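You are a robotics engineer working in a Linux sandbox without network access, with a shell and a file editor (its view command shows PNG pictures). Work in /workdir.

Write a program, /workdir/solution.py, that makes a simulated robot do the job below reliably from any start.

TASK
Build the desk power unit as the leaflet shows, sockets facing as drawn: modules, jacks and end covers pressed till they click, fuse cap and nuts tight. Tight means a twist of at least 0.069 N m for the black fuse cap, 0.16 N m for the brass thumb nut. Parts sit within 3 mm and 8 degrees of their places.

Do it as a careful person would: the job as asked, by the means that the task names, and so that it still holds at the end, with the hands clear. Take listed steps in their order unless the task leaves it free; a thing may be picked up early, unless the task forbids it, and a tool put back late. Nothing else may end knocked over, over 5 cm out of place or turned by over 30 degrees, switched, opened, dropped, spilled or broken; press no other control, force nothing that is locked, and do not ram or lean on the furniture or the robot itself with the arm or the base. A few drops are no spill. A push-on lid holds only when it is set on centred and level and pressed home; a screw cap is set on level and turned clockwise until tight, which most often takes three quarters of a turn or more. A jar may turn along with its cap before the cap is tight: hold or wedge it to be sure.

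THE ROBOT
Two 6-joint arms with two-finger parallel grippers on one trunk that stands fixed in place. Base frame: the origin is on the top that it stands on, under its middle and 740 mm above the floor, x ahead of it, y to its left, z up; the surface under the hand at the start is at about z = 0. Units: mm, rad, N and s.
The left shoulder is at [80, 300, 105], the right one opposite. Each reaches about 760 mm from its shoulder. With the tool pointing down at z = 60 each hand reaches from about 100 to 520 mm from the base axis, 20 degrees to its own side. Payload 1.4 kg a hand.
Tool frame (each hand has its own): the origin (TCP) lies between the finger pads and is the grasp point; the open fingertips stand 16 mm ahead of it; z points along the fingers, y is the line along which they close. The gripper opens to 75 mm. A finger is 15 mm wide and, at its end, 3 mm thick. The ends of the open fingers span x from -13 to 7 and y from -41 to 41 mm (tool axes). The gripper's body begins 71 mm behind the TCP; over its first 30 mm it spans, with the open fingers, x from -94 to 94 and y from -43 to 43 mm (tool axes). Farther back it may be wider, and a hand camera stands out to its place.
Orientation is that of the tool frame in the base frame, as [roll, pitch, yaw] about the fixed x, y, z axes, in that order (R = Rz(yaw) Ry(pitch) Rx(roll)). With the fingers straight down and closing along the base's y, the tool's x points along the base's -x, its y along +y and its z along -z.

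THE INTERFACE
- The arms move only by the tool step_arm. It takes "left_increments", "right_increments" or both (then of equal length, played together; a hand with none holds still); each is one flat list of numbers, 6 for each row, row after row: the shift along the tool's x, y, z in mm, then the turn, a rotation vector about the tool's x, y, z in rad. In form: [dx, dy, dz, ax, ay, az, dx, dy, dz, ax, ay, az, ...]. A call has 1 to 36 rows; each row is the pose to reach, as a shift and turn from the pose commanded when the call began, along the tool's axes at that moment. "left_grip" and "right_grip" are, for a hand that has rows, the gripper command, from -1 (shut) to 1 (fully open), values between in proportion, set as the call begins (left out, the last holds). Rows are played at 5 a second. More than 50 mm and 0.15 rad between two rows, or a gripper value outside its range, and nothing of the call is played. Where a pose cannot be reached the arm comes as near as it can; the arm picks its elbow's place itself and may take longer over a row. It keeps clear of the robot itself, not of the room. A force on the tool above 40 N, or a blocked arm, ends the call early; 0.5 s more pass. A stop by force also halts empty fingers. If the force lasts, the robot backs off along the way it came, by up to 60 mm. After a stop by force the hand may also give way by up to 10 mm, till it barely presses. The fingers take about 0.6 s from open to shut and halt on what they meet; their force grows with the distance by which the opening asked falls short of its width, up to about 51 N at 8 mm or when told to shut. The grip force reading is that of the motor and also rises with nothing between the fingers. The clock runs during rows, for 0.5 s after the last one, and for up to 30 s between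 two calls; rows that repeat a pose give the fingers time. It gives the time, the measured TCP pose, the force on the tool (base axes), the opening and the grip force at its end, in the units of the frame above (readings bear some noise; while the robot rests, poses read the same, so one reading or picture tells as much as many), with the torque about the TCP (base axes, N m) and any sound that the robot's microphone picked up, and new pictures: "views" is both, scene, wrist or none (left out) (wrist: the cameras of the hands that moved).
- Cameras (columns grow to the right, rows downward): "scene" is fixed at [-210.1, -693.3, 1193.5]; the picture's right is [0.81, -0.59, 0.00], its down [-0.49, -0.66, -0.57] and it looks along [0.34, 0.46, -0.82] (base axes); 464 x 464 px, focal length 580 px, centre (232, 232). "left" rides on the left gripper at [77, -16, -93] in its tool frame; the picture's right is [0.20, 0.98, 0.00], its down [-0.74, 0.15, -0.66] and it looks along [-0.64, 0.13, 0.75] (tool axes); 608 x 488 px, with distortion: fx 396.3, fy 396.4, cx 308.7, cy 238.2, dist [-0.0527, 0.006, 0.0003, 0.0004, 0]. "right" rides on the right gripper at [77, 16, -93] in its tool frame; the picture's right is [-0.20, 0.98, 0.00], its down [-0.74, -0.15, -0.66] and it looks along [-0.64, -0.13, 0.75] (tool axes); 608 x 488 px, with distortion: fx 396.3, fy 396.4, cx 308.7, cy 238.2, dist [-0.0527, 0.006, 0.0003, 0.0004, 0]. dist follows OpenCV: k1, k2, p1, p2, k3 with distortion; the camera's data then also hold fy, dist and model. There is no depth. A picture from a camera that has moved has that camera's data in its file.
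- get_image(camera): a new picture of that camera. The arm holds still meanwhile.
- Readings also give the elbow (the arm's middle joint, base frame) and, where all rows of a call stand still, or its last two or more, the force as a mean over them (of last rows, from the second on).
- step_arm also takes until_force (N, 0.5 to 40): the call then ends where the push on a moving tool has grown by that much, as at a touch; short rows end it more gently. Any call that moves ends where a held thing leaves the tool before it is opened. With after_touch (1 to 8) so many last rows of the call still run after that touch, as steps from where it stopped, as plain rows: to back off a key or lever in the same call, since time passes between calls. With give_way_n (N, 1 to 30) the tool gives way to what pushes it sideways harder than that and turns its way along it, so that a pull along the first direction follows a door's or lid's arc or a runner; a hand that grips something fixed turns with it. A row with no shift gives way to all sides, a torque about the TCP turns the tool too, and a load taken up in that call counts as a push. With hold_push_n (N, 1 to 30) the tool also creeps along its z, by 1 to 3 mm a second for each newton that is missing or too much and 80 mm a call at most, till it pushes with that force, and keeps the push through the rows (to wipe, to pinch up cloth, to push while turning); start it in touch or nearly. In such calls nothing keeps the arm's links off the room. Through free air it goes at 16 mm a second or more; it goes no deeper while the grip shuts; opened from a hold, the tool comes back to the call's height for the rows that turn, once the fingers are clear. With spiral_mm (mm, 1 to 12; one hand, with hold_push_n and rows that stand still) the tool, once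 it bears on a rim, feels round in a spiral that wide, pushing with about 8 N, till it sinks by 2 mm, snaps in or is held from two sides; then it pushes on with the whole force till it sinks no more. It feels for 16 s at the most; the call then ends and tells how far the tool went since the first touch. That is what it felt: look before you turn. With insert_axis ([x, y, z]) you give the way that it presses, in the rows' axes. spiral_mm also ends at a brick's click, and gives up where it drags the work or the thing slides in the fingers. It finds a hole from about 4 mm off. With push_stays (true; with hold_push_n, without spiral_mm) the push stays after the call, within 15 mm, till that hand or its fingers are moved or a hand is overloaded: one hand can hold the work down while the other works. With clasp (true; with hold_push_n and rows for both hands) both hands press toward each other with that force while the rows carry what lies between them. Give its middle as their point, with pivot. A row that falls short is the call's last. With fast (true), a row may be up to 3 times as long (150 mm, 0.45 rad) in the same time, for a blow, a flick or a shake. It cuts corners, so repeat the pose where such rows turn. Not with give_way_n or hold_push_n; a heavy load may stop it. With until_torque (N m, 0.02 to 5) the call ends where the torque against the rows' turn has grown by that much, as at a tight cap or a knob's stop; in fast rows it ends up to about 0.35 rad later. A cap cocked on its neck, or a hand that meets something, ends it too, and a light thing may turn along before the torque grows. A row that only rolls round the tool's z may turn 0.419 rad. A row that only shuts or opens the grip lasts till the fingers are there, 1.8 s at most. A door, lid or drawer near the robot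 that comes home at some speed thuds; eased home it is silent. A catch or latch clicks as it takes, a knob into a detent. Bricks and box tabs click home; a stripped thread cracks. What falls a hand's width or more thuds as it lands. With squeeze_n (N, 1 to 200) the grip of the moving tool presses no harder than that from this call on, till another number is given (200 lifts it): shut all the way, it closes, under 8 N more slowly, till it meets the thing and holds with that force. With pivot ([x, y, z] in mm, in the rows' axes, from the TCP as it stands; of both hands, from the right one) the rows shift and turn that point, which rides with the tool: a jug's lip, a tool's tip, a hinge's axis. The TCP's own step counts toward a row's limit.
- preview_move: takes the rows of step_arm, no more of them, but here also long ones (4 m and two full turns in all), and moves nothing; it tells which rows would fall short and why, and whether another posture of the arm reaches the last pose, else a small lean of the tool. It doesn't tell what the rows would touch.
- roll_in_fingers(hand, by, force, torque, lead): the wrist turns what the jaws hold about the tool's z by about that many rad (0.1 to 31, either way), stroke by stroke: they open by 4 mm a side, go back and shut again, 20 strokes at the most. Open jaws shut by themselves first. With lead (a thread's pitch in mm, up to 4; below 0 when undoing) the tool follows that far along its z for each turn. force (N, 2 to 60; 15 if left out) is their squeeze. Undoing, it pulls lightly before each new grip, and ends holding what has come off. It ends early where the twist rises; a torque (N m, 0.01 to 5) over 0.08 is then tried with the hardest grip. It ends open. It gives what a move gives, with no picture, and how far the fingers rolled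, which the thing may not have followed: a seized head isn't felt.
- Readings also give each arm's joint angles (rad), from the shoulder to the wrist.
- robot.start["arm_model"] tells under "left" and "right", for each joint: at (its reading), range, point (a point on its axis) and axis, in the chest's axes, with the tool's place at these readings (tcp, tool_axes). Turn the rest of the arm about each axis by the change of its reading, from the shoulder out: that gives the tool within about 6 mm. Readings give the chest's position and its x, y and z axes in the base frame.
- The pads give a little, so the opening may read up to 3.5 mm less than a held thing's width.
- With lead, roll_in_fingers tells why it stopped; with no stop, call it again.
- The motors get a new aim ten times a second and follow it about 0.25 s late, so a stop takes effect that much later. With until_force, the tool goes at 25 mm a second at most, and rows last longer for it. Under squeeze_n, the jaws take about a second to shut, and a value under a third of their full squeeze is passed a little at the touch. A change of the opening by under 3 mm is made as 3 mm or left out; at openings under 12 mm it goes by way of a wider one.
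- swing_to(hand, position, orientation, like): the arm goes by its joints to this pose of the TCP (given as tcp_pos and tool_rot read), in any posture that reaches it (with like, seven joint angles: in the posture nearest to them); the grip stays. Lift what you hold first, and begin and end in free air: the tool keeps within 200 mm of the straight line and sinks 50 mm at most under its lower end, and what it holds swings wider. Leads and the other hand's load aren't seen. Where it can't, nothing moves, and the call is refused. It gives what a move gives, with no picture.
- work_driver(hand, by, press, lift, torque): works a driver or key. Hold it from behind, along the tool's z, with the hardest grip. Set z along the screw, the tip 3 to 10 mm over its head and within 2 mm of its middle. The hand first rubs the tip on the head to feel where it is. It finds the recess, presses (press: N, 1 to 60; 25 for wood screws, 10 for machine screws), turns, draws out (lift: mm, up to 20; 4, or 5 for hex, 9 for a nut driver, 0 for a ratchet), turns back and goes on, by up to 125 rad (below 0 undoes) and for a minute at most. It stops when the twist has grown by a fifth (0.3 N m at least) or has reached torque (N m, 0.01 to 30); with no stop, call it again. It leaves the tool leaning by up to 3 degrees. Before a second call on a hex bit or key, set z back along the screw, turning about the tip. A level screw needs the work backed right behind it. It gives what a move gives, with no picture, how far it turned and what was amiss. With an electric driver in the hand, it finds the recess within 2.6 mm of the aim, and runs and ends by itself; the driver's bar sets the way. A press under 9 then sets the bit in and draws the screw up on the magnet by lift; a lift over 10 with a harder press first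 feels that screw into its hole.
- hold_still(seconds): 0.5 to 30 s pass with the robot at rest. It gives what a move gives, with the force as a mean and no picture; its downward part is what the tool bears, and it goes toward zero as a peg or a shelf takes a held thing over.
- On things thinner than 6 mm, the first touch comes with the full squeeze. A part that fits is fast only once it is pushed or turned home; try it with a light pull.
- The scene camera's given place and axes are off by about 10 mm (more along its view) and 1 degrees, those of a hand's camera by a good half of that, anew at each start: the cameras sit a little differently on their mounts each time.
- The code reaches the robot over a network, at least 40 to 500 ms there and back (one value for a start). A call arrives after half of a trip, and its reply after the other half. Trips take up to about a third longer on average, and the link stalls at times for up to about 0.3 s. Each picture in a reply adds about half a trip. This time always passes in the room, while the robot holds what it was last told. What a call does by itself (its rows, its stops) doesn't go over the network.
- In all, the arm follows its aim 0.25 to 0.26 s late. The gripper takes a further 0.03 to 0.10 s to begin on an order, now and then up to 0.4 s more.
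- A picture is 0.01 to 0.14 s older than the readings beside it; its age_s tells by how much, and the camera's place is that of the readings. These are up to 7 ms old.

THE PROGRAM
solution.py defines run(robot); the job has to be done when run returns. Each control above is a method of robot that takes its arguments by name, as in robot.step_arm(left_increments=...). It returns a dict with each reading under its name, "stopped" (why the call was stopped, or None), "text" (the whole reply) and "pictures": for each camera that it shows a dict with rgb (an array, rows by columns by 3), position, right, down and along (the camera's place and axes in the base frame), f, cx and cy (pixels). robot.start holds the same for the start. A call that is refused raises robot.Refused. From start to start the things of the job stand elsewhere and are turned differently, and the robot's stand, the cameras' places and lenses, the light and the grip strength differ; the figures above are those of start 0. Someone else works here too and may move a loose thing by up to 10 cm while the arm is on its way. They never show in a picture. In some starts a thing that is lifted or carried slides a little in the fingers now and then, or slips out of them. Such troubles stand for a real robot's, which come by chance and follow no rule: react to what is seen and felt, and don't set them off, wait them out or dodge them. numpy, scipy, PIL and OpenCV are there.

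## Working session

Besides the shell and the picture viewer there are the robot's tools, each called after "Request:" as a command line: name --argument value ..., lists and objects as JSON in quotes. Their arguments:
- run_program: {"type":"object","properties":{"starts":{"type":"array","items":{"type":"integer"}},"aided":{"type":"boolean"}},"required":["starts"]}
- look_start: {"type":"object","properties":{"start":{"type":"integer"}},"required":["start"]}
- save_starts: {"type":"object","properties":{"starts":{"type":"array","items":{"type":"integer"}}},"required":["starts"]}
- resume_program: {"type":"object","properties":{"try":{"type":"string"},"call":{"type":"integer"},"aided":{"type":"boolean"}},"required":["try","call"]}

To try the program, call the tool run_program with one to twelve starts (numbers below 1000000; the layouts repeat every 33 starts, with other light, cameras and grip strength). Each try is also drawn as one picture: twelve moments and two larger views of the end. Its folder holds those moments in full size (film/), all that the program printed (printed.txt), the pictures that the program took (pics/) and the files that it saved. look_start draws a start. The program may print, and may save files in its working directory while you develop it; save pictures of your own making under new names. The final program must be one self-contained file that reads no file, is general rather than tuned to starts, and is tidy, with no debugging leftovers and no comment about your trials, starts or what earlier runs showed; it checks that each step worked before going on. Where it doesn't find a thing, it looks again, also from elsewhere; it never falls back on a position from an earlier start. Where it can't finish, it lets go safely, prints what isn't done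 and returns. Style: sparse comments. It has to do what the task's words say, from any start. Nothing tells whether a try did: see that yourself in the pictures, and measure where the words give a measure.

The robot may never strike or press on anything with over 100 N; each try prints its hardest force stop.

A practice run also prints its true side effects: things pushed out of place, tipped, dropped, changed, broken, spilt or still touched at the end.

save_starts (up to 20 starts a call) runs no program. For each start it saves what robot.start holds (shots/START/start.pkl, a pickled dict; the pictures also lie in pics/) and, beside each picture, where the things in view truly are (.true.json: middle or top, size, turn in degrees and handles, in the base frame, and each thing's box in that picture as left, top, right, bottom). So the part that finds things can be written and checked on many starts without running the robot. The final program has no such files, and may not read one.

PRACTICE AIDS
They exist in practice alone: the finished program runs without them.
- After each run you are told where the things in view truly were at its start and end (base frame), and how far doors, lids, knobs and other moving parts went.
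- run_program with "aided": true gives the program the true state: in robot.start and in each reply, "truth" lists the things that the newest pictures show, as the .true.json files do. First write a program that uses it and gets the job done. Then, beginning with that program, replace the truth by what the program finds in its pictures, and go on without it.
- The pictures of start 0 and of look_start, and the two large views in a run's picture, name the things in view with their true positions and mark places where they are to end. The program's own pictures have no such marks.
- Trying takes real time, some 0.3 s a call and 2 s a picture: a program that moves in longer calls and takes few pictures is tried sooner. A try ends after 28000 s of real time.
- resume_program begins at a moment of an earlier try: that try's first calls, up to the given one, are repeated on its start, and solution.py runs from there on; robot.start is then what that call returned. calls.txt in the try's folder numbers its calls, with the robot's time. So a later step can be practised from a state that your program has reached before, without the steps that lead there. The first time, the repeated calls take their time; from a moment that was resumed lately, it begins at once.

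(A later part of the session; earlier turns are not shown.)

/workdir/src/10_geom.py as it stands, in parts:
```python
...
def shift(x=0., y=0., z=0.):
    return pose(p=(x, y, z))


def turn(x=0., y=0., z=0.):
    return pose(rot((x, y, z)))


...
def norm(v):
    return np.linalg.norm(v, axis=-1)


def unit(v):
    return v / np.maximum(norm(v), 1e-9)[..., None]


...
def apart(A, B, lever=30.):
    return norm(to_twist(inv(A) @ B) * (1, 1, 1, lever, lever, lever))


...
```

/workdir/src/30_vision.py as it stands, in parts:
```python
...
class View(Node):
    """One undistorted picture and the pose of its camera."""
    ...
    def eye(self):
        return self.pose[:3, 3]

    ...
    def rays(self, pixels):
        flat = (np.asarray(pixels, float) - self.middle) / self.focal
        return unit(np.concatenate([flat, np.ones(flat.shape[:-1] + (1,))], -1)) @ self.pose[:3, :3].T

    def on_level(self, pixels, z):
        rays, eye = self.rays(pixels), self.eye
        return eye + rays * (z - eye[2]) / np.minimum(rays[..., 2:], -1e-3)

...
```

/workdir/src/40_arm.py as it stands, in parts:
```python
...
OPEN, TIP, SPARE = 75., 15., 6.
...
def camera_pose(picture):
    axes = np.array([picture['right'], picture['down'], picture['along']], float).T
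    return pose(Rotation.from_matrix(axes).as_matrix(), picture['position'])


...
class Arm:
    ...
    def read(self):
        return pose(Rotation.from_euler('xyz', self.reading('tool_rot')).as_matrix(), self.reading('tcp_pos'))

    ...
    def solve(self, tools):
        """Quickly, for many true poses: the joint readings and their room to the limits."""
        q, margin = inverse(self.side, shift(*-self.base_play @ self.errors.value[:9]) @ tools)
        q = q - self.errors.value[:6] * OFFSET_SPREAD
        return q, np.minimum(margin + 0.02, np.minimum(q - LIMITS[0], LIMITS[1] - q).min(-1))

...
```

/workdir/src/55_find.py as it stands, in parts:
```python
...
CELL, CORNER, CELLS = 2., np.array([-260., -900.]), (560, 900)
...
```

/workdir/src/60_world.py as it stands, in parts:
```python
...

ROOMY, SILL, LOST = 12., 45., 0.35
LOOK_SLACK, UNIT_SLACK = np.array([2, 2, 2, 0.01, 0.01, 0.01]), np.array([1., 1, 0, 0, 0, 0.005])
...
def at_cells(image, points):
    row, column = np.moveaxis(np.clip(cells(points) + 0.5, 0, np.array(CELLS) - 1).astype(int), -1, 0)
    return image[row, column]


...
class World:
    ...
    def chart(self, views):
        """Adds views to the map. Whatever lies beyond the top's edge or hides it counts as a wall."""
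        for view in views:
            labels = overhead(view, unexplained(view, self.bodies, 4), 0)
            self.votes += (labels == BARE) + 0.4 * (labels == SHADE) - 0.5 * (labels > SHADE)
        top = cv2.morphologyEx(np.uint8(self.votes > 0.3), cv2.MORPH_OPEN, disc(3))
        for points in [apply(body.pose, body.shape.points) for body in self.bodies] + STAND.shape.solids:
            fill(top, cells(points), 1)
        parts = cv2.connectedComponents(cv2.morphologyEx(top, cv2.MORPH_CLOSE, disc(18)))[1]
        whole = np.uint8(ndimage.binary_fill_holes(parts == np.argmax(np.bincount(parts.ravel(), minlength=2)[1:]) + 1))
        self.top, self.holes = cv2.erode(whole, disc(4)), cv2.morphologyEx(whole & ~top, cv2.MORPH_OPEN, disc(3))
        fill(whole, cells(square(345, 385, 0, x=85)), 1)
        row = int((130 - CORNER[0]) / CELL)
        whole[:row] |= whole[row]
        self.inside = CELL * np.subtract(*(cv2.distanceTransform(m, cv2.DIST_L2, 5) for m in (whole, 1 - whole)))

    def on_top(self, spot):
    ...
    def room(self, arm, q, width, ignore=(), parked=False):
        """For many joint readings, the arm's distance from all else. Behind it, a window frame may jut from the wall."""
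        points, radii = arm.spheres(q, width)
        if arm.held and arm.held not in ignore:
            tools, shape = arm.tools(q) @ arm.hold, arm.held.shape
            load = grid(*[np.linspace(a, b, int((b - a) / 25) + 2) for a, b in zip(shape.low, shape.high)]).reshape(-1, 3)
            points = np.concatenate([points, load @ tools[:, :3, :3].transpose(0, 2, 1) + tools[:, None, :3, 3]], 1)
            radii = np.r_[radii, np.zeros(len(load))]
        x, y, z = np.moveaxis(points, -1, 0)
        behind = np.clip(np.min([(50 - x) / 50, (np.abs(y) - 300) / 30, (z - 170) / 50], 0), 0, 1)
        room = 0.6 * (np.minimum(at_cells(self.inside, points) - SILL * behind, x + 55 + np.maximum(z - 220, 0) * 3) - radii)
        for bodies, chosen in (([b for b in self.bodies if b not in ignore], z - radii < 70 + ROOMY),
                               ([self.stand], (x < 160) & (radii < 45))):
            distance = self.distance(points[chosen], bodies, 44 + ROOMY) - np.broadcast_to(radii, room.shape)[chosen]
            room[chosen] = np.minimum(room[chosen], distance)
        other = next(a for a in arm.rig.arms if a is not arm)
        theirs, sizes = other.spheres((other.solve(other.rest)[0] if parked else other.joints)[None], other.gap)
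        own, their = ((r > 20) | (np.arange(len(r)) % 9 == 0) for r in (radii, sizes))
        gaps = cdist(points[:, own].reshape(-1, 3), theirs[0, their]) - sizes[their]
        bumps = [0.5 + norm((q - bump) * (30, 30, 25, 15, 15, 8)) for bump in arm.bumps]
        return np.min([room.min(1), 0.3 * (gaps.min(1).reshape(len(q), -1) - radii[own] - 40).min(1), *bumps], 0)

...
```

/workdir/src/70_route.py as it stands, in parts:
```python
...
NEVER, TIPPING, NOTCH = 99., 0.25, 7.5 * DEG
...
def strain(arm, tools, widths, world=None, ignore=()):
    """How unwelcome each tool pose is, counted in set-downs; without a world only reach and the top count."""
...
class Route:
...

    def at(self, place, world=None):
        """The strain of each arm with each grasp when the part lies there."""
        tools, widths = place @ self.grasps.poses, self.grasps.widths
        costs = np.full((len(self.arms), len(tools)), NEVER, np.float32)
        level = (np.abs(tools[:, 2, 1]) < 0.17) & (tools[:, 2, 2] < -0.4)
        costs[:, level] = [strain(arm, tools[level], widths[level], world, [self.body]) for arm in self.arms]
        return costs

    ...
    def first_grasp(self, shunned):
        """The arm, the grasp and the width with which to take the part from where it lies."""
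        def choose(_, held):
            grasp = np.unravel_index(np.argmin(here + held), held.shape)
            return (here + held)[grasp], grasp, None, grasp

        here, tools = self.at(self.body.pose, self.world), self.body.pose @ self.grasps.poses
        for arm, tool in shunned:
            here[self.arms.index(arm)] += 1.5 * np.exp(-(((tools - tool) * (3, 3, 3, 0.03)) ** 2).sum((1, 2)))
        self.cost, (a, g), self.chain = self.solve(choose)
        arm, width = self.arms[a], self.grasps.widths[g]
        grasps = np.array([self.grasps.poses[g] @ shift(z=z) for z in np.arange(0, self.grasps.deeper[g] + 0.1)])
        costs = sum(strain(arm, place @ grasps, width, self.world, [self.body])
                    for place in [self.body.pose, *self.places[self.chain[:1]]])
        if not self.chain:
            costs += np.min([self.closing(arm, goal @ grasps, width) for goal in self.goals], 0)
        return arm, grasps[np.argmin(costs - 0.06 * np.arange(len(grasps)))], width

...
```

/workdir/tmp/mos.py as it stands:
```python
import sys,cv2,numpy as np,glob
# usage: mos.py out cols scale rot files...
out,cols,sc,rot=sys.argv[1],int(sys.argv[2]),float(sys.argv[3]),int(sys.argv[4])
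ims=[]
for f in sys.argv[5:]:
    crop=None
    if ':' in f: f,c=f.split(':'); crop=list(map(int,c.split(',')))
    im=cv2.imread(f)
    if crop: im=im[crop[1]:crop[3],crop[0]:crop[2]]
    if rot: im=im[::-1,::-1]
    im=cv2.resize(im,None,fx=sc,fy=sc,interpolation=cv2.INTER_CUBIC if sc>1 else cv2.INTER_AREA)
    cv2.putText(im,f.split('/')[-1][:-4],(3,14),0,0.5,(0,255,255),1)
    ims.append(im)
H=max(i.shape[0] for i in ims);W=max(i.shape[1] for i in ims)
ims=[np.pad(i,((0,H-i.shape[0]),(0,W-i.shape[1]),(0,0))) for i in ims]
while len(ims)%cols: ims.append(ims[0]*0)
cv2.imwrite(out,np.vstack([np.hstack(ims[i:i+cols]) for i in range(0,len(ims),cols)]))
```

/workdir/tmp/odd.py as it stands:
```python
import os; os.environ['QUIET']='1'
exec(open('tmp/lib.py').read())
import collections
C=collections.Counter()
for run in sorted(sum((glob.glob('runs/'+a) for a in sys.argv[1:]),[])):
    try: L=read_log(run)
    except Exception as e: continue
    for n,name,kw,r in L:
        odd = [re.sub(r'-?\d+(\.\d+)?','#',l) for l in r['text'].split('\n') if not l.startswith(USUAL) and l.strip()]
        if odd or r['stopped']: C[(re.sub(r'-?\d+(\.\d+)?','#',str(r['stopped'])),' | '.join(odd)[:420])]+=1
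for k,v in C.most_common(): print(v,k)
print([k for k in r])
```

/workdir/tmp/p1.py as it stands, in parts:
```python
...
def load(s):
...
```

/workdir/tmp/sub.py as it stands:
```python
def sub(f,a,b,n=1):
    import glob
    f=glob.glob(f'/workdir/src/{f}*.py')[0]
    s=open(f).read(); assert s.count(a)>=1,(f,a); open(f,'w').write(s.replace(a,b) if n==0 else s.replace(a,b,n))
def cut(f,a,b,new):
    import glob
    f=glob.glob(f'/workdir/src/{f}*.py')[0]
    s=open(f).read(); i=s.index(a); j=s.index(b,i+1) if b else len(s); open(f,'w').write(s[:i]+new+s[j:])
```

View /workdir/tmp/m.png

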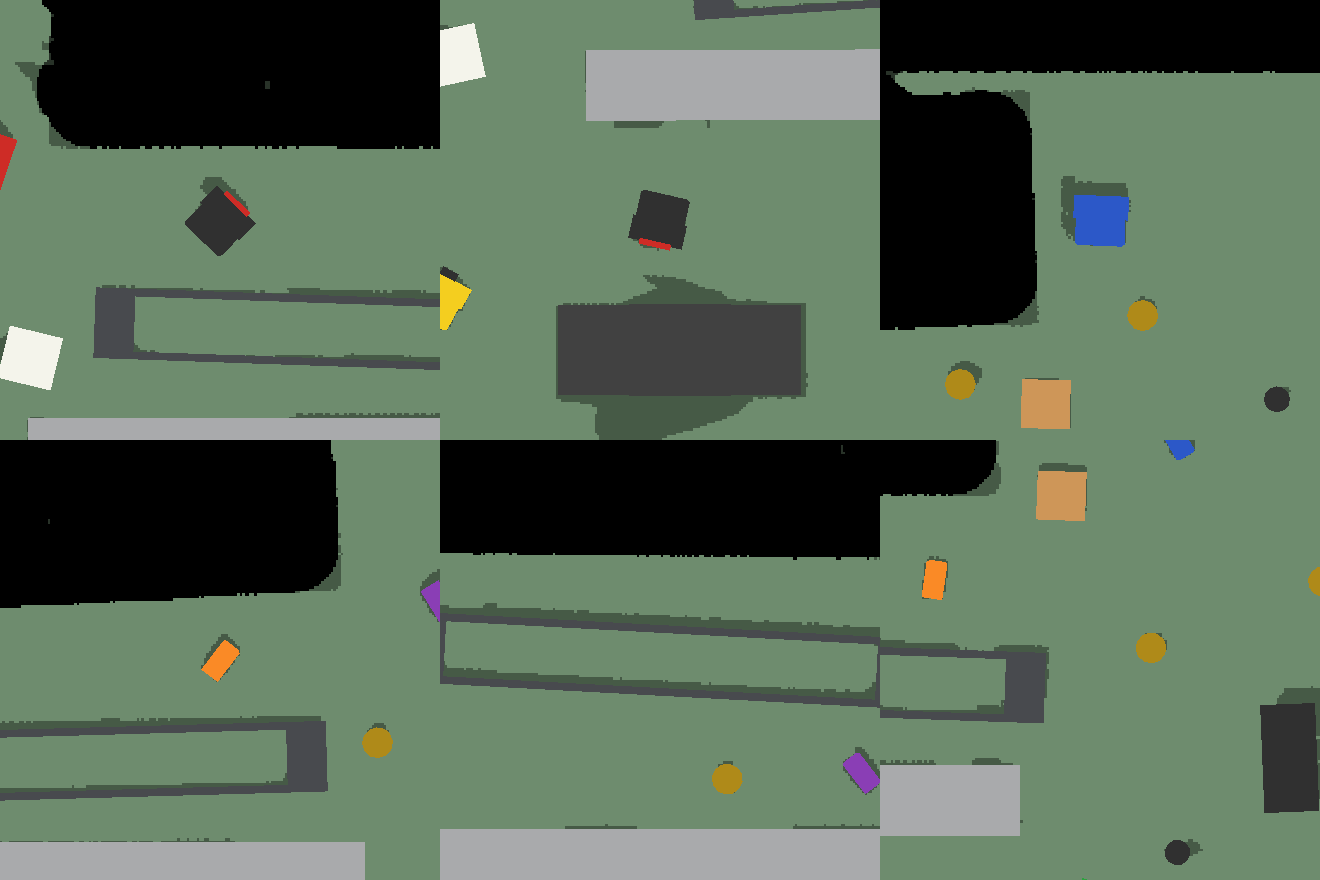

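View /workdir/tmp/m2.png

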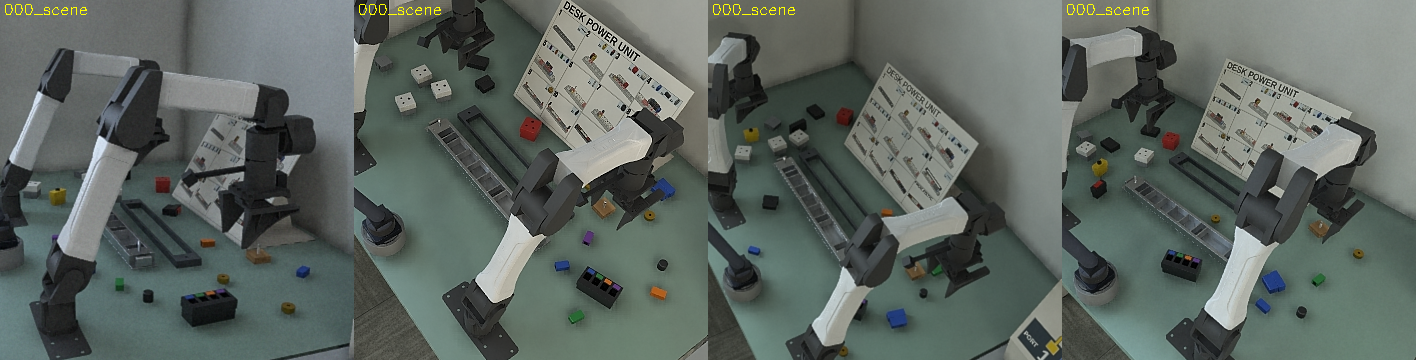

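```bash
cd /workdir && cat > tmp/lf.py <<'E'
import os; os.environ['QUIET']='1'
exec(open('tmp/lib.py').read())
for s,ox,pts in ((11,708,[(845,148),(887,62),(939,229),(978,153)]),(0,354,[(514,96),(565,-2),(567,146),(695,91)]),(5,1062,[(1192,146),(1226,58),(1258,177),(1347,105)])):
    p=pickle.load(open(f'shots/{s}/start.pkl','rb'))['pictures']['scene'];v=View(p,camera_pose(p))
    P=np.array(pts,float)-(ox,0)+(110,40);a,b=v.on_level(P[0],0),v.on_level(P[2],0);u=unit(b-a);r=v.rays(P[1]);t=v.eye+r*((a-v.eye)@u)/(r@u)
    print(a.round(),b.round(),t.round(),v.on_level(P[3],t[2]).round(),norm((t-a)[:2])/t[2])
E
python tmp/lf.py; python tmp/mos.py tmp/m.png 9 0.38 0 $(for s in $(seq 0 32); do echo shots/$s/pics/000_scene.png; done)
```

```text
[493. 292.   0.] [ 562. -116.    0.] [644. 318. 258.] [ 643. -116.  258.] 0.5946023845547116
[556. 167.   0.] [556. -57.   0.] [702. 167. 262.] [ 719. -247.  262.] 0.5592800146753607
[536. 223.   0.] [568. -28.   0.] [707. 244. 244.] [ 727. -165.  244.] 0.7075406566211752
```

View /workdir/tmp/m.png

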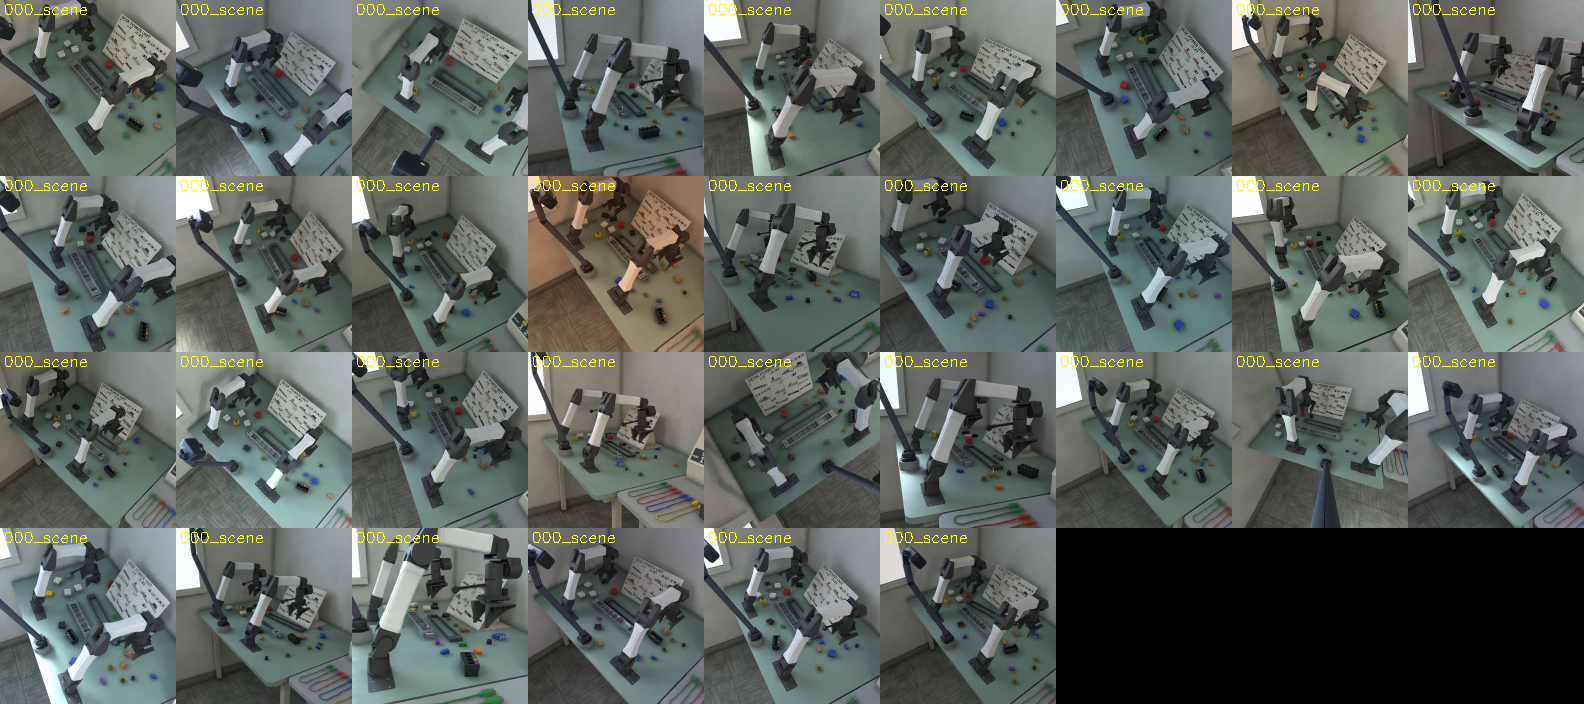

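```bash
cd /workdir && cat > tmp/ed.py <<'E'
exec(open('tmp/sub.py').read())
sub('60',"        whole[:row] |= whole[row]\n","        whole[:row] |= whole[row]\n        self.far = CORNER[0] + CELL * np.flatnonzero(whole.sum(1) > 20)[-1]\n")
sub('60',"        room = 0.6 * (np.minimum(at_cells(self.inside, points) - SILL * behind, x + 55 + np.maximum(z - 220, 0) * 3) - radii)\n",
"""        inside = at_cells(self.inside, points - np.clip(z, 0, 260)[..., None] * (LEAFLET_SLANT, 0, 0)) - SILL * behind
        room = 0.6 * (np.min([inside, self.far - x, x + 55 + np.maximum(z - 220, 0) * 3], 0) - radii)
""")
sub('60',"ROOMY, SILL, LOST = 12., 45., 0.35","ROOMY, SILL, LEAFLET_SLANT, LOST = 12., 45., 0.52, 0.35")
cut('70',"        here, tools = self.at(self.body.pose","        costs = sum(strain(",'''        nudges = NUDGES[:3 if self.body.kind.round else None]
        ways = np.array([self.at(self.body.pose, self.world, nudge) + 0.2 * apart(nudge, np.eye(4)) for nudge in nudges])
        here, tools = ways.min(0), self.body.pose @ self.grasps.poses
        for arm, tool in shunned:
            here[self.arms.index(arm)] += 1.5 * np.exp(-(((tools - tool) * (3, 3, 3, 0.03)) ** 2).sum((1, 2)))
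        self.cost, (a, g), self.chain = self.solve(choose)
        arm, width, grasp = self.arms[a], self.grasps.widths[g], self.grasps.poses[g] @ nudges[np.argmin(ways[:, a, g])]
        grasps = np.array([grasp @ shift(z=z) for z in np.arange(0, self.grasps.deeper[g] + 0.1)])
''')
sub('70',"def at(self, place, world=None):","def at(self, place, world=None, nudge=NUDGES[0]):")
sub('70',"tools, widths = place @ self.grasps.poses, self.grasps.widths","tools, widths = place @ self.grasps.poses @ nudge, self.grasps.widths")
sub('70',"SOLE = ","NUDGES = [shift(x, 0, TIP) @ turn(y=share * NOTCH) @ shift(z=-TIP) for x in (0, -4, 4) for share in (0, -0.33, 0.33)]\nSOLE = ")
E
python tmp/ed.py; (python tmp/q2.py '016*' '009_start[1-2]' > tmp/o1 2>&1 &  python tmp/q2.py '009_start1[6-9]' '009_start[347]' > tmp/o2 2>&1; wait); cat tmp/o1 tmp/o2; awk '/STEP 7/,0' runs/016_start17/trace.txt | grep -v "look\|glide" | cut -c1-140 | head -70
```

```text
009_start1 [283. 148.] 12 end co:0/1.4(f1.0) end co:2/4.7(f1.8)
009_start2 [284.  46.] 13 end co:0/1.1(f1.0) end co:1/3.2(f1.0)
016_start0 [282.  -2.] 13 
    number module FAIL [ 624. -284.   10.] z->[ 1. -0.] here=99.0/0.1 final=0.2
    end co:1/2.6(f1.0) end co:2/4.2(f1.0)
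016_start11 [285. 147.] 12 end co:1/3.7(f1.0) end co:1/3.0(f1.8)
016_start17 [283.  45.] 11 end co:0/1.9(f1.0)
016_start5 [283.  -2.] 11 end co:1/2.6(f1.0) end co:2/3.9(f1.0)
009_start16 [284. 148.] 14 fuse c:4/11.7 end co:0/1.1(f1.0) end co:2/5.0(f1.8)
009_start18 [ 282. -152.] 12 
    number module FAIL [ 599. -427.   10.] z->[ 0. -1.] here=99.0/0.0 final=0.1
    purple:2/4.2 end co:1/3.4(f1.8) end co:2/3.9(f1.0)
009_start19 [ 283. -102.] 14 orange:3/4.5 end co:0/1.8(f1.7) end co:1/2.2(f1.0)
009_start3 [283.  97.] 13 end co:0/1.1(f1.0) end co:1/2.4(f1.2)
009_start4 [281. 147.] 11 
    switch module FAIL [168. 316.  11.] z->[-1.   0.2] here=99.0/0.0 final=0.0
    end co:2/3.8(f1.0) end co:2/4.6(f1.8)
009_start7 [ 282. -151.] 10 end co:1/3.4(f1.8) end co:1/2.2(f1.0)
#### STEP 7 data module
 take data module at [ 518. -355.   20.] up 1.0 right tilt -15 w 45 cost 1.3 via [[140.0, 100.0]]
  213 travel l [260. 299. 118.] miss [ 0.3 -0.8 -1.6]
  214 travel r [ 515. -356.   81.] miss [-1.4 -0.6  0.9]
  214 inspect data module True [0. 0. 0. 0. 0. 0.] data module 0.96
  216 wait (5, 0) {'squeeze_n': 30} moved [-0.   0.3 -0.5] gap 44.3 29.1 F [0.2, -0.5, 0.0]
  217 load gap 0.0 sup 0.95 moved [-0.14 -0.45  0.86 -0.29 -0.44 -0.11]
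 put [140. 100.   0.] up 1.0 tipped 0 tilt -14
   [218] stopped in row 1 (right hand): the held thing left the tool; the commanded pose is now the measured one
trying again: stopped in row 1 (right hand): the held thing left the tool; the commanded pose is now the measured one
  221 travel r [279. -70. 177.] miss [-0.6 -0.5  1.1]
  222 travel r [ 449. -336.  139.] miss [ 1.   1.2 -0.1]
  223 travel l [299. 410. 143.] miss [-0.7 -1.2 -1. ]
  224 travel l [295. -46. 178.] miss [ 0.2  1.4 -2.7]
  225 travel r [ 464. -371.  168.] miss [ 0.1 -1.  -1. ]
  225 REVISE +end cover[ 504. -361.    9.]
  226 travel l [362. 143. 189.] miss [-0.4 -0.4 -0.2]
  227 travel r [ 390. -398.  136.] miss [1.5 1.1 0.6]
  227 REVISE -number module[ 396. -442.   10.] -end cover[ 507. -362.    9.] +number module[ 395. -442.   10.] +data module[ 515. -351.   20
 take data module at [ 515. -351.   20.] up 1.0 right tilt -38 w 45 cost 1.6 via [[140.0, 100.0]]
  228 travel l [259. 300. 120.] miss [-0.7 -0.1  0.4]
  229 travel r [ 512. -353.   78.] miss [-0.6 -0.4  0.6]
  229 inspect data module True [ 0. -0.  0.  0.  0. -0.] data module 0.96
  231 wait (5, 0) {'squeeze_n': 30} moved [ 0.1 -0.  -0.1] gap 44.3 27.9 F [-0.6, 0.1, 1.7]
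  232 load gap -0.7 sup 0.94 moved [-0.49 -0.46 -0.33  0.11 -0.08 -0.07]
 put [140. 100.   0.] up 1.0 tipped 0 tilt -37
  233 travel r [135.  98.  77.] miss [-1.2 -2.2  1.6]
  233 load gap -0.7 sup 0.91 moved [ 1.01  0.05  3.25 -0.29 -2.94  0.27]
 take data module at [141. 101.  20.] up 1.0 right tilt -8 w 45 cost 0.2 via []
  237 travel r [143. 101.  81.] miss [ 1.  -0.4  0.2]
  237 inspect data module True [ 0.05 -0.    0.    0.    0.    0.01] data module 0.62
  242 wait (5, 0) {'squeeze_n': 30} moved [-0.6 -0.9 -0.5] gap 44.5 27.9 F [0.1, 3.8, 0.9]
  243 load gap -0.5 sup 0.90 moved [-4.75 -0.58 -0.45  0.4   0.07 -0.13]
  244 travel r [ 284. -114.   82.] miss [0.9 4.3 1.6]
  244 load gap -0.5 sup 0.84 moved [ 1.58  0.01 -1.65 -0.09 11.88 -0.04]
  244 sight [ 2.7  1.7 40.7] tilt [-11.   -0.9]
trying again: the data module has shifted in the fingers
  248 wait () {'views': 'wrist'} moved [-0.  0.  0.] gap 44.3 28.1 F [-0.4, 0.6, -1.6]
  248 load gap -0.7 sup 0.69 moved [ 3.65  0.34 -4.21 -0.88 32.14  0.02]
 put [140.  80.   0.] up 1.0 tipped 0 tilt -52
  249 travel r [139.  72.  71.] miss [-0.3 -1.5  2. ]
  249 load gap -0.7 sup 0.91 moved [-0.32  0.28 -0.15 -0.67 -0.66 -0.1 ]
 take data module at [141.  82.  20.] up 1.0 right tilt 0 w 45 cost 0.0 via []
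  253 travel r [143.  82.  80.] miss [ 2.  -0.2 -0.2]
  253 inspect data module True [-0.  0.  0.  0.  0. -0.] data module 1.17
  256 wait (5, 0) {'squeeze_n': 30} moved [-0.7  0.7  0.2] gap 44.5 28.1 F [0.5, -3.3, 0.3]
  257 load gap -0.5 sup 0.95 moved [ 0.06 -0.57 -0.01  0.39  0.04  0.08]
  258 travel r [ 282. -112.   85.] miss [-0.3  0.3  2.6]
  258 load gap -0.5 sup 0.87 moved [ 1.53 -0.06 -1.8   0.06  9.17 -0.29]
  258 sight [ 4.   0.5 42.5] tilt [-9.3 -1. ]
  259 load gap -0.7 sup 0.45 moved [ 8.28  0.04 -5.81  0.   40.3   0.22]
  259 sight [16.1  0.4 34.1] tilt [-36.1  -0.1]
  260 load gap -0.7 sup 0.40 moved [-5.26 -0.58  2.92 -0.06  0.9  -1.43]
  260 sight [-12.4  -0.   27.9] tilt [-0.1 -1.4]
trying again: the data module hangs askew
  263 travel r [139.  83.  76.] miss [-2.   0.5  2.2]
   [264] stopped in row 10 (right hand): the force on the tool changed by as much as was asked; the commanded pose now lies on the row's lin
  267 travel r [ 84. -66. 181.] miss [ 1.   0.7 10.5]
  267 REVISE +data module[143.  88.  44.]
 take data module at [143.  88.  44.] up 0.1 left tilt -41 w 45 cost 1.8 via [[140.0, 100.0]]
  268 travel r [ 260. -299.  120.] miss [0.3 0.9 0.2]
  269 travel l [141. 110. 102.] miss [-1.2  0.2  2.7]
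  269 inspect data module True [ 0.    0.02 -0.01  0.03 -0.    0.  ] data module 1.29
  272 wait (5, 0) {'squeeze_n': 30} moved [-0.1 -0.1 -0.5] gap 44.5 28.4 F [-1.5, 0.6, -0.6]
  273 load gap -0.5 sup 0.97 moved [ 0.29  0.17 -0.67  0.45  0.27  0.2 ]
 put [140. 100.   0.] up 1.0 tipped 8 tilt 38
  274 travel l [135. 105.  87.] miss [ 0.6  0.8 -0.6]
  274 load gap -0.5 sup 0.98 moved [-0.01 -0.08  0.09  0.31  0.02  0.29]
   [275] left hand out of reach, approached as far as the arm can: row 3 (row 3: the arm would meet the robot's body; short by 8.0 mm and 0.
 take data module at [139. 101.  20.] up 1.0 right tilt 0 w 45 cost 0.0 via []
```

```bash
cd /workdir && ls runs/016_start17/pics | sed -n 1,3p; python tmp/mos.py tmp/m.png 3 0.8 0 $(for n in 243 244 257 258 259 260; do echo runs/016_start17/v$n.jpg; done); grep -E "^ +(24[3-8]|25[7-9]|26[0-1]) " runs/016_start17/trace.txt | cut -c1-140
```

```text
000_left.json
000_left.png
000_right.json
  243 glide [140.5 102.1  81.3] miss [-0.4  1.1 -1. ] [ 0.1  0.  -0. ] F [0.1, -1.3, -1.9]
  243 load gap -0.5 sup 0.90 moved [-4.75 -0.58 -0.45  0.4   0.07 -0.13]
  244 travel r [ 284. -114.   82.] miss [0.9 4.3 1.6]
  244 load gap -0.5 sup 0.84 moved [ 1.58  0.01 -1.65 -0.09 11.88 -0.04]
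  244 look r slack [ 2.   0.   0.2  0.5  0.  -0.7] unit 0.72 [283.   -1.4 -89.8]
  244 sight [ 2.7  1.7 40.7] tilt [-11.   -0.9]
  245 glide [ 283.7 -113.4   65.6] miss [0.8 6.1 1. ] [ 1.9 -0.2  0.7] F [0.6, 4.6, 6.9]
  247 glide [ 280.9 -115.2  116.8] miss [-2.2 -2.7 -4. ] [-0.8  0.3  0.1] F [-0.5, 0.1, -1.4]
  248 wait () {'views': 'wrist'} moved [-0.  0.  0.] gap 44.3 28.1 F [-0.4, 0.6, -1.6]
  248 load gap -0.7 sup 0.69 moved [ 3.65  0.34 -4.21 -0.88 32.14  0.02]
  257 glide [143.1  84.3  80.9] miss [ 0.7  1.1 -2.9] [ 0. -0. -0.] F [0.5, -0.4, -1.4]
  257 load gap -0.5 sup 0.95 moved [ 0.06 -0.57 -0.01  0.39  0.04  0.08]
  258 travel r [ 282. -112.   85.] miss [-0.3  0.3  2.6]
  258 load gap -0.5 sup 0.87 moved [ 1.53 -0.06 -1.8   0.06  9.17 -0.29]
  258 look r slack [ 0.6  0.2 -0.1  0.5  0.5 -0.4] unit 0.54 [282.8  -1.3 -90. ]
  258 sight [ 4.   0.5 42.5] tilt [-9.3 -1. ]
  259 glide [ 283.2 -108.8   68. ] miss [0.9 5.5 0.2] [ 1.2 -0.3  0.1] F [1.3, 5.3, 6.7]
  259 load gap -0.7 sup 0.45 moved [ 8.28  0.04 -5.81  0.   40.3   0.22]
  259 look r slack [ 0.6  0.7 -0.6  0.3  0.4 -0.4] unit 0.52 [282.8  -1.3 -90. ]
  259 sight [16.1  0.4 34.1] tilt [-36.1  -0.1]
  260 glide [ 280.9 -111.1   68.6] miss [-1.5  4.3  2.7] [1.3 0.3 0.3] F [-1.2, 2.1, 4.3]
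  260 load gap -0.7 sup 0.40 moved [-5.26 -0.58  2.92 -0.06  0.9  -1.43]
  260 look r slack [ 0.8  0.5  1.9  1.   0.9 -0.6] unit 0.44 [282.6  -1.7 -89.9]
  260 sight [-12.4  -0.   27.9] tilt [-0.1 -1.4]
```

View /workdir/tmp/m.png

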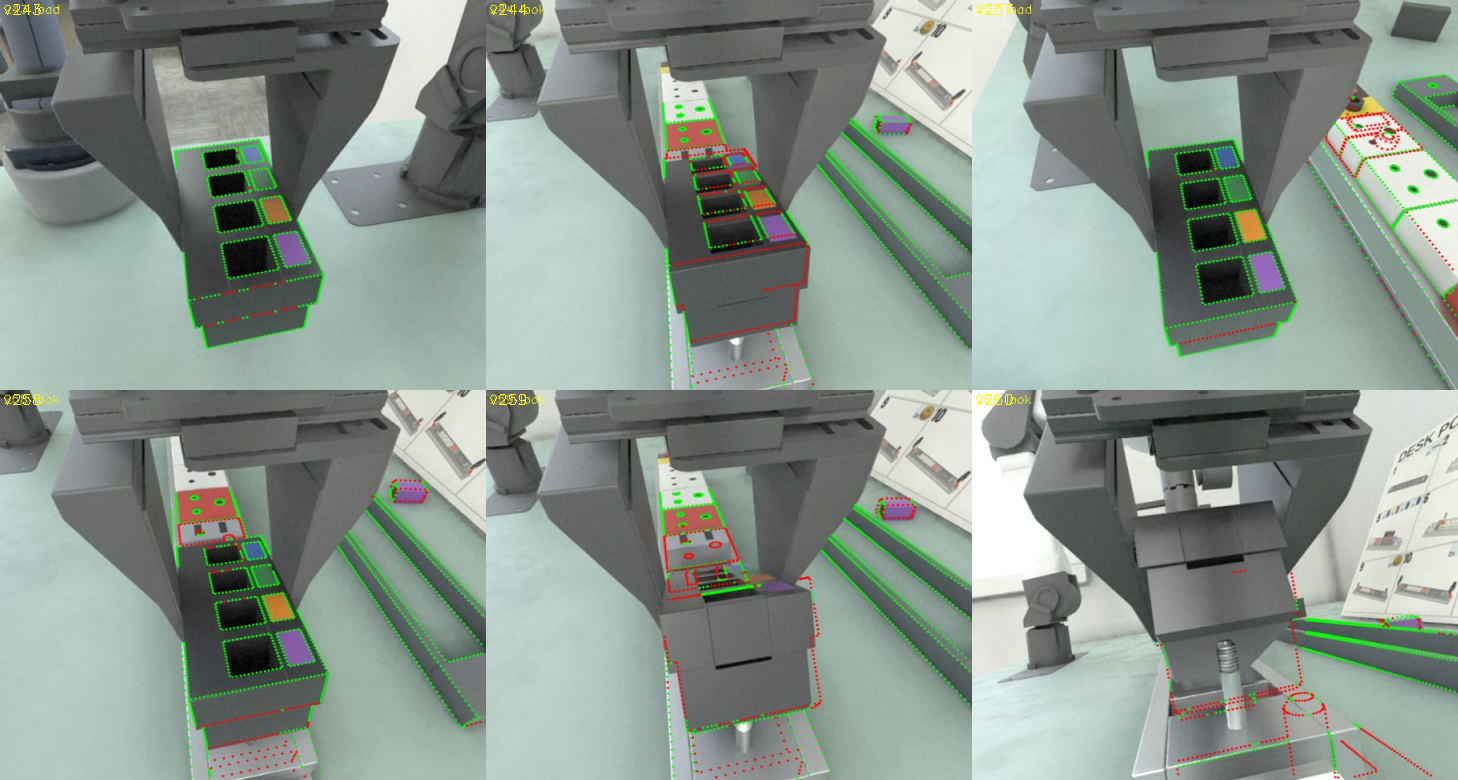

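```bash
cd /workdir && for s in 17 0 11; do grep -E " unit |STEP" runs/016_start$s/trace.txt | sed -E 's/^ +([0-9]+) (look|HEIGHT).* unit ([0-9.]+) \[ *([-0-9.]+) +([-0-9.]+) +([-0-9.]+) *\]/\1:\3,\4,\5/; s/#### STEP /\n#/' | tr '\n' ' ' | cut -c1-2300; echo; done; grep -E "^ +(9[0-9]|10[0-9]) |trying" runs/016_start17/trace.txt | head -5 | cut -c1-140
```

```text
 #0 switch module 36:0.88,283.3,45.5 41:0.81,282.9,45.5 45:0.80,283.,45.5 50:0.84,282.8,45.8 51:0.83,282.7,45.7 54:0.79,282.7,45.6 57:0.85,282.7,45.7 60:0.85,282.7,45.7  #1 fuse module 61:0.00,282.7,45.7 66:0.86,282.9,45.4 67:0.85,282.9,45.4 71:0.86,283.,45.3 74:0.86,283.,45.7 77:0.85,282.9,45.6  #2 white socket 78:0.00,282.9,45.6 84:0.82,282.8,45.8 85:0.80,282.7,45.8 88:0.82,282.8,45.8 91:0.81,282.8,45.8 94:0.80,282.7,45.9  #3 white socket 95:0.83,282.9,45.3 104:0.82,282.9,46. 108:0.94,282.6,45.6 109:0.90,282.6,45.5 110:0.90,282.6,45.5 115:0.93,282.8,45.5 118:0.93,282.6,45.5 121:0.91,282.6,45.6  #4 white socket 123:0.87,281.5,46.2 128:0.76,283.,45.4 133:0.00,283.,45.4 134:0.81,282.1,45. 140:0.70,281.7,44.5 142:0.84,281.9,45.3 158:0.85,282.2,45.5 163:0.92,282.,46.1 164:0.92,282.,46. 169:0.92,282.,46.1 172:0.92,281.9,46.3 175:0.92,282.,45.9  #5 red socket 177:0.94,281.4,45.9 183:0.91,281.7,45.5 184:0.89,282.,45.7 189:0.92,281.7,45.6 192:0.91,282.1,45.8 195:0.94,281.8,45.7  #6 charger module 196:0.00,281.8,45.7 200:0.95,282.,45. 201:0.90,282.,44.8 206:0.89,282.,44.9 209:0.92,282.,44.9 212:0.95,282.1,45.1  #7 data module 214:0.00,282.1,45.1 229:0.00,282.5,-1. 233:0.45,282.5,-1.1 237:0.00,282.5,-1.1 244:0.72,283.,-1.4 249:0.50,282.6,-1.3 253:0.56,282.3,-0.2 258:0.54,282.8,-1.3 259:0.52,282.8,-1.3 260:0.44,282.6,-1.7 269:0.59,282.8,0.9 274:0.99,283.2,0.9 279:0.35,283.5,0.9 280:0.33,283.7,1.4 285:0.56,283.,0.5 286:0.70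,282.8,0.5 287:0.48,282.7,0.3 291:0.51,282.1,0.1 296:0.59,282.5,-0.2 300:0.57,283.3,-0.7 301:0.38,283.9,-0.1 305:0.81,284.1,0.1 309:0.56,283.5,0.4 314:0.60,283.3,0.1 315:0.52,282.7,-0. 327:0.00,283.8,1.2 331:0.39,283.1,1.2 344:0.68,281.3,0.1 350:0.41,281.4,-0.1 354:0.98,283.,-0.1 358:0.55,283.1,-0.1 370:0.56,282.6,2.9 374:0.65,282.7,1.4 

 #0 switch module 29:0.83,283.4,-2.5 33:0.71,283.,-2.2 37:0.83,282.9,-1.8 41:0.85,282.2,-1.9 42:0.86,282.1,-1.9 45:0.80,282.1,-2. 48:0.85,282.1,-1.9 51:0.86,282.2,-1.8  #1 fuse module 52:0.00,282.2,-1.8 56:0.00,282.2,-1.8 60:0.00,282.2,-1.8 65:0.87,282.4,-2.1 66:0.87,282.3,-2.2 71:0.86,282.3,-2.4 74:0.87,282.3,-2.2 77:0.86,282.4,-2.1  #2 white socket 78:0.84,282.,-2.4 82:0.87,282.3,-2.4 83:0.86,282.2,-2.4 86:0.88,282.2,-2.4 89:0.88,282.2,-2.3 92:0.84,282.3,-2.2  #3 white socket 93:0.88,282.2,-2.7 98:0.95,282.3,-2.5 99:0.96,282.3,-2.6 102:0.97,282.2,-2.7 105:0.95,282.2,-2.7 108:0.92,282.3,-2.4  #4 white socket 109:0.87,281.9,-2.7 113:0.95,282.1,-2.6 114:0.95,282.2,-2.5 116:0.96,282.2,-2.5 119:0.96,282.,-2.7 122:0.96,282.1,-2.6  #5 red socket 123:0.00,282.1,-2.6 128:0.84,282.4,-2.6 133:0.86,282.5,-2.5 137:0.93,282.4,-2.4 138:0.94,282.3,-2.3 140:0.93,282.3,-2.3 143:0.93,282.4,-2.5 146:0.94,282.4,-2.7  #6 charger module 148:0.00,282.4,-2.7 152:0.00,282.4,-2.7 156:0.00,282.4,-2.7 160:0.93,282.3,-2.6 161:0.92,282.3,-2.5 162:0.91,282.2,-2.5 165:0.90,282.3,-2.6 168:0.94,282.2,-2.6 171:0.96,282.3,-2.6  #7 data module 173:0.89,282.2,-2.4 177:0.96,282.4,-2.3 178:0.96,282.5,-2.2 180:0.90,282.4,-2.1 183:0.90,282.3,-2.1 186:0.92,282.4,-1.9  #8 number module 

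 #0 switch module 29:0.87,285.5,147.6 33:0.00,285.5,147.6 37:0.00,285.5,147.6 41:0.00,285.5,147.6 45:0.00,285.5,147.6 49:0.88,285.1,147.5 50:0.85,285.1,147.3 53:0.82,285.1,147.4 56:0.84,285.2,147.6 57:0.86,285.3,147.6 60:0.88,285.3,147.6  #1 fuse module 61:0.00,285.3,147.6 65:0.88,285.3,147.6 66:0.90,285.3,147.5 71:0.89,285.3,147.5 74:0.88,285.3,147.6 77:0.88,285.4,147.6  #2 white socket 78:0.61,286.1,148.6 83:0.92,285.6,148. 84:0.92,285.5,148.1 86:0.91,285.5,147.7 89:0.91,285.7,147.8 90:0.86,285.5,147.6 93:0.86,285.5,147.7  #3 white socket 94:0.87,285.5,147.3 98:0.95,285.2,147.1 99:0.95,285.4,147.3 101:0.96,285.4,147.2 104:0.95,285.2,147.2 107:0.93,285.3,147.1  #4 white socket 112:0.00,285.3,147.2 116:0.90,285.,147.3 117:0.91,284.9,147.2 121:0.93,284.9,147.3 124:0.91,285.,147.5 125:0.96,285.,147.1 128:0.95,285.1,147.1  #5 red socket 129:0.00,285.1,147.1 133:0.00,285.1,147.1 137:0.78,285.9,147.3 141:0.94,285.3,147.4 142:0.93,285.4,147.9 143:0.94,285.2,147.6 145:0.94,285.3,147.7 148:0.95,285.2,147.6 151:0.95,285.3,147.5  #6 charger module 156:0.81,284.8,146.4 160:0.00,284.8,146.4 164:0.00,284.8,146.4 168:0.00,284.8,146.4 172:0.00,284.8,146.4 176:0.93,285.,146.9 177:0.93,285.,147. 178:0.93,285.,147. 179:0.94,285.,147. 183:0.93,285.,146.9 186:0.94,285.,146.9 189:0.94,285.1,147.  #7 data module 191:0.87,284.9,147.7 195:0.91,285.3,148. 196:0.94,285.2,148.2 198:0.96,285.1,148.5 201:0.96,285.,148.7 204:0.93,284.9,148.5  #8 number module 205:0.00,284.9,148.5 209:0.83,284.9,148.8 214:0.68,285.1,148.2 218:0.96,285.1,147.8 219:0.99,285.1,147.8 221:0.96,285.2,148.3 224:0.95,285.2,148.4 227:0.95,285.1,148.5  #9 blue jack 229:0.00,285.1,148.5 234:0.84,284.7,148.8 239:0.00,284.7,148.8 243:0.00,284.7,148.8 247:0.00,284.7,148.8 251:0.92,285.1,147.9 252:0.95,285.1,147.8 254:0.95,285.1,147.8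 257:0.96,285.2,147.8 260:0.95,285.2,147.7  #10 green jack 262:0.00,285.2,147.7 266:0.90,285.3,148.4 271:0.00,285.3,148.4 276:0.00,285.3,148.4 280:0.00,285.3,148.4 285:0.92,285.2,147.7 286:0.93,285.1,147.7 291:0.92,285.1,147.8 294:0.93,285.1,147.7 297:0.93,285.,147.8  #11 orange jack 

  91 glide [283.2 157.4  74.8] miss [ 0.9 -0.7 -1.2] [0. 0. 0.] F [-0.7, -0.2, -1.2]
  91 HEIGHT white socket 7.3 sup 0.92 slack [-0.6 -0.5  0.1  0.   0.3  0.2] unit 0.81 [282.8  45.8 -89.8]
  92 glide [282.3 157.5  70.3] miss [-0.1  0.2  0.2] [-0.3 -0.2  0.1] F [1.2, -0.3, 1.7]
  93 wait (12,) {'hold_push_n': 30, 'insert_axis': [0.004862953117535567, -0.0027917804692471904, 0.9999842787008145]} moved [ -2.2   1.7 -1
  94 glide [282.8 157.5  87.7] miss [0.5 0.2 3.6] [-0.1 -0.4  0.1] F [0.6, -1.4, -1.8]
```

```bash
cd /workdir && awk '/^  258 /,0' runs/016_start5/trace.txt | grep -v "look\|glide\|travel\|wait" | cut -c1-130 | head -60; python tmp/odd.py '016*' | cut -c1-520 | grep -v leant
```

```text
  258 REVISE +charger module[298. 261.  10.]
 take charger module at [298. 261.  10.] up 0.1 left tilt -41 w 45 cost 1.6 via [[220.0, 480.0]]
   [259] hardest press of base, trunk or arm so far: 38 N
   [260] hardest press of base, trunk or arm so far: 38 N
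  260 inspect charger module False [-0.04 -1.28 -0.58 -2.3  -0.    0.15] charger module 0.87
 take charger module at [298. 260.  10.] up 0.1 left tilt -22 w 40 cost 3.1 via [[220.0, 500.0], [220.0, 480.0]]
   [261] hardest press of base, trunk or arm so far: 38 N
  261 inspect charger module True [-0.   -0.   -0.01 -0.02  0.    0.  ] charger module 0.76
   [262] hardest press of base, trunk or arm so far: 38 N
   [263] hardest press of base, trunk or arm so far: 38 N
   [264] hardest press of base, trunk or arm so far: 38 N
   [265] hardest press of base, trunk or arm so far: 38 N
   [266] hardest press of base, trunk or arm so far: 38 N
  266 load gap -0.6 sup 0.76 moved [-1.97  0.53 -1.39  0.15 -6.31 -0.69]
 put [220. 500.   9.] up 0.1 tipped 0 tilt -16
   [267] hardest press of base, trunk or arm so far: 38 N
  267 load gap -0.6 sup 0.77 moved [-0.92 -0.11  0.99  0.44  0.24 -0.74]
   [268] hardest press of base, trunk or arm so far: 38 N
   [269] hardest press of base, trunk or arm so far: 38 N
   [270] hardest press of base, trunk or arm so far: 38 N
 take charger module at [219. 481.  10.] up 0.1 left tilt -41 w 45 cost 1.7 via [[220.0, 480.0]]
   [271] hardest press of base, trunk or arm so far: 38 N
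  271 inspect charger module True [ 0.  0.  0. -0.  0.  0.] charger module 1.21
   [272] hardest press of base, trunk or arm so far: 38 N
   [273] hardest press of base, trunk or arm so far: 38 N
   [274] hardest press of base, trunk or arm so far: 38 N
  274 load gap -0.6 sup 0.91 moved [ 0.4   0.47 -1.96  0.25  1.47  0.45]
 put [220. 480.   0.] up 1.0 tipped 0 tilt 44
   [275] hardest press of base, trunk or arm so far: 38 N
  275 load gap -0.6 sup 0.87 moved [ 0.56 -0.13 -0.62  0.32 -0.18 -0.24]
   [276] hardest press of base, trunk or arm so far: 38 N
   [277] hardest press of base, trunk or arm so far: 38 N
   [278] hardest press of base, trunk or arm so far: 38 N
 take charger module at [221. 482.  20.] up 1.0 left tilt -8 w 45 cost 0.3 via []
   [279] hardest press of base, trunk or arm so far: 38 N
  279 inspect charger module False [ 0.22 -0.13  0.    0.    0.   -0.34] thumb nut 1.27
   [280] hardest press of base, trunk or arm so far: 38 N
  280 REVISE +charger module[207. 430.  10.]
 take charger module at [207. 430.  10.] up 0.1 left tilt -15 w 40 cost 3.0 via [[237.0, 490.0], [220.0, 480.0]]
   [281] hardest press of base, trunk or arm so far: 38 N
  281 inspect charger module True [-0.    0.   -0.    0.01  0.   -0.  ] charger module 1.09
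   [282] hardest press of base, trunk or arm so far: 38 N
   [283] hardest press of base, trunk or arm so far: 38 N
   [284] hardest press of base, trunk or arm so far: 38 N
  284 load gap -0.6 sup 0.77 moved [-0.53  0.15 -0.46 -0.95  0.79  0.36]
 put [237. 490.   9.] up 0.1 tipped 0 tilt -16
   [285] hardest press of base, trunk or arm so far: 38 N
  285 load gap -0.6 sup 0.81 moved [-0.29  0.13  0.61  0.58 -0.39 -0.41]
   [286] hardest press of base, trunk or arm so far: 38 N
   [287] hardest press of base, trunk or arm so far: 38 N
   [288] hardest press of base, trunk or arm so far: 38 N
 take charger module at [219. 481.  10.] up 0.1 left tilt 7 w 40 cost 3.0 via [[237.0, 490.0], [220.0, 480.0]]
   [289] hardest press of base, trunk or arm so far: 38 N
  289 inspect charger module True [ 0.   -0.    0.   -0.01  0.    0.  ] charger module 1.01
   [290] hardest press of base, trunk or arm so far: 38 N
   [291] hardest press of base, trunk or arm so far: 38 N
   [292] hardest press of base, trunk or arm so far: 38 N
  292 load gap -0.6 sup 0.89 moved [-0.98  0.8   0.08 -0.26 -0.21 -0.48]
 put [237. 490.   9.] up 0.1 tipped 0 tilt 8
   [293] hardest press of base, trunk or arm so far: 38 N
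397 ('None', 'hardest press of base, trunk or arm so far: # N')
32 ('None', 'heard: snap')
3 ("stopped in row # (left hand): the force on the tool changed by as much as was asked; the commanded pose now lies on the row's line, as far along as the tool got", "stopped in row # (left hand): the force on the tool changed by as much as was asked; the commanded pose now lies on the row's line, as far along as the tool got")
3 ("stopped in row # (right hand): the force on the tool changed by as much as was asked; the commanded pose now lies on the row's line, as far along as the tool got", "stopped in row # (right hand): the force on the tool changed by as much as was asked; the commanded pose now lies on the row's line, as far along as the tool got")
2 ('stopped in row # (left hand): the held thing left the tool; the commanded pose is now the measured one', 'stopped in row # (left hand): the held thing left the tool; the commanded pose is now the measured one')
2 ('None', "left hand out of reach, approached as far as the arm can: row # (row #: the arm would meet the robot's body; short by # mm and # rad)")
2 ('None', "left hand out of reach, approached as far as the arm can: row # (row #: the arm would meet the robot's body; short by # mm and # rad) | hardest press of base, trunk or arm so far: # N")
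1 ('None', 'left hand out of reach, approached as far as the arm can: row # (row #: joint # at its end (# is at the shoulder); short by # mm and # rad)')
1 ('stopped in row # (right hand): the held thing left the tool; the commanded pose is now the measured one', 'stopped in row # (right hand): the held thing left the tool; the commanded pose is now the measured one')
1 ('None', 'right hand out of reach, approached as far as the arm can: row # (row #: joint # at its end (# is at the shoulder); short by # mm and # rad)')
1 ('stopped in row # (left hand): the held thing left the tool; the commanded pose is now the measured one', 'heard: thud | stopped in row # (left hand): the held thing left the tool; the commanded pose is now the measured one')
['stopped', 'text', 'time_s', 'left_tcp_pos', 'left_tool_rot', 'left_wrist_force', 'left_moment', 'left_finger_gap', 'left_gripper_force', 'left_joint angles', 'left_elbow', 'right_tcp_pos', 'right_tool_rot', 'right_wrist_force', 'right_moment', 'right_finger_gap', 'right_gripper_force', 'right_joint angles', 'right_elbow', "left joints allow a turn about the tool's z of", 'chest position', 'chest axes', 'hardest press of base, trunk or arm so far', 'stops so far', 'pictures']
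```

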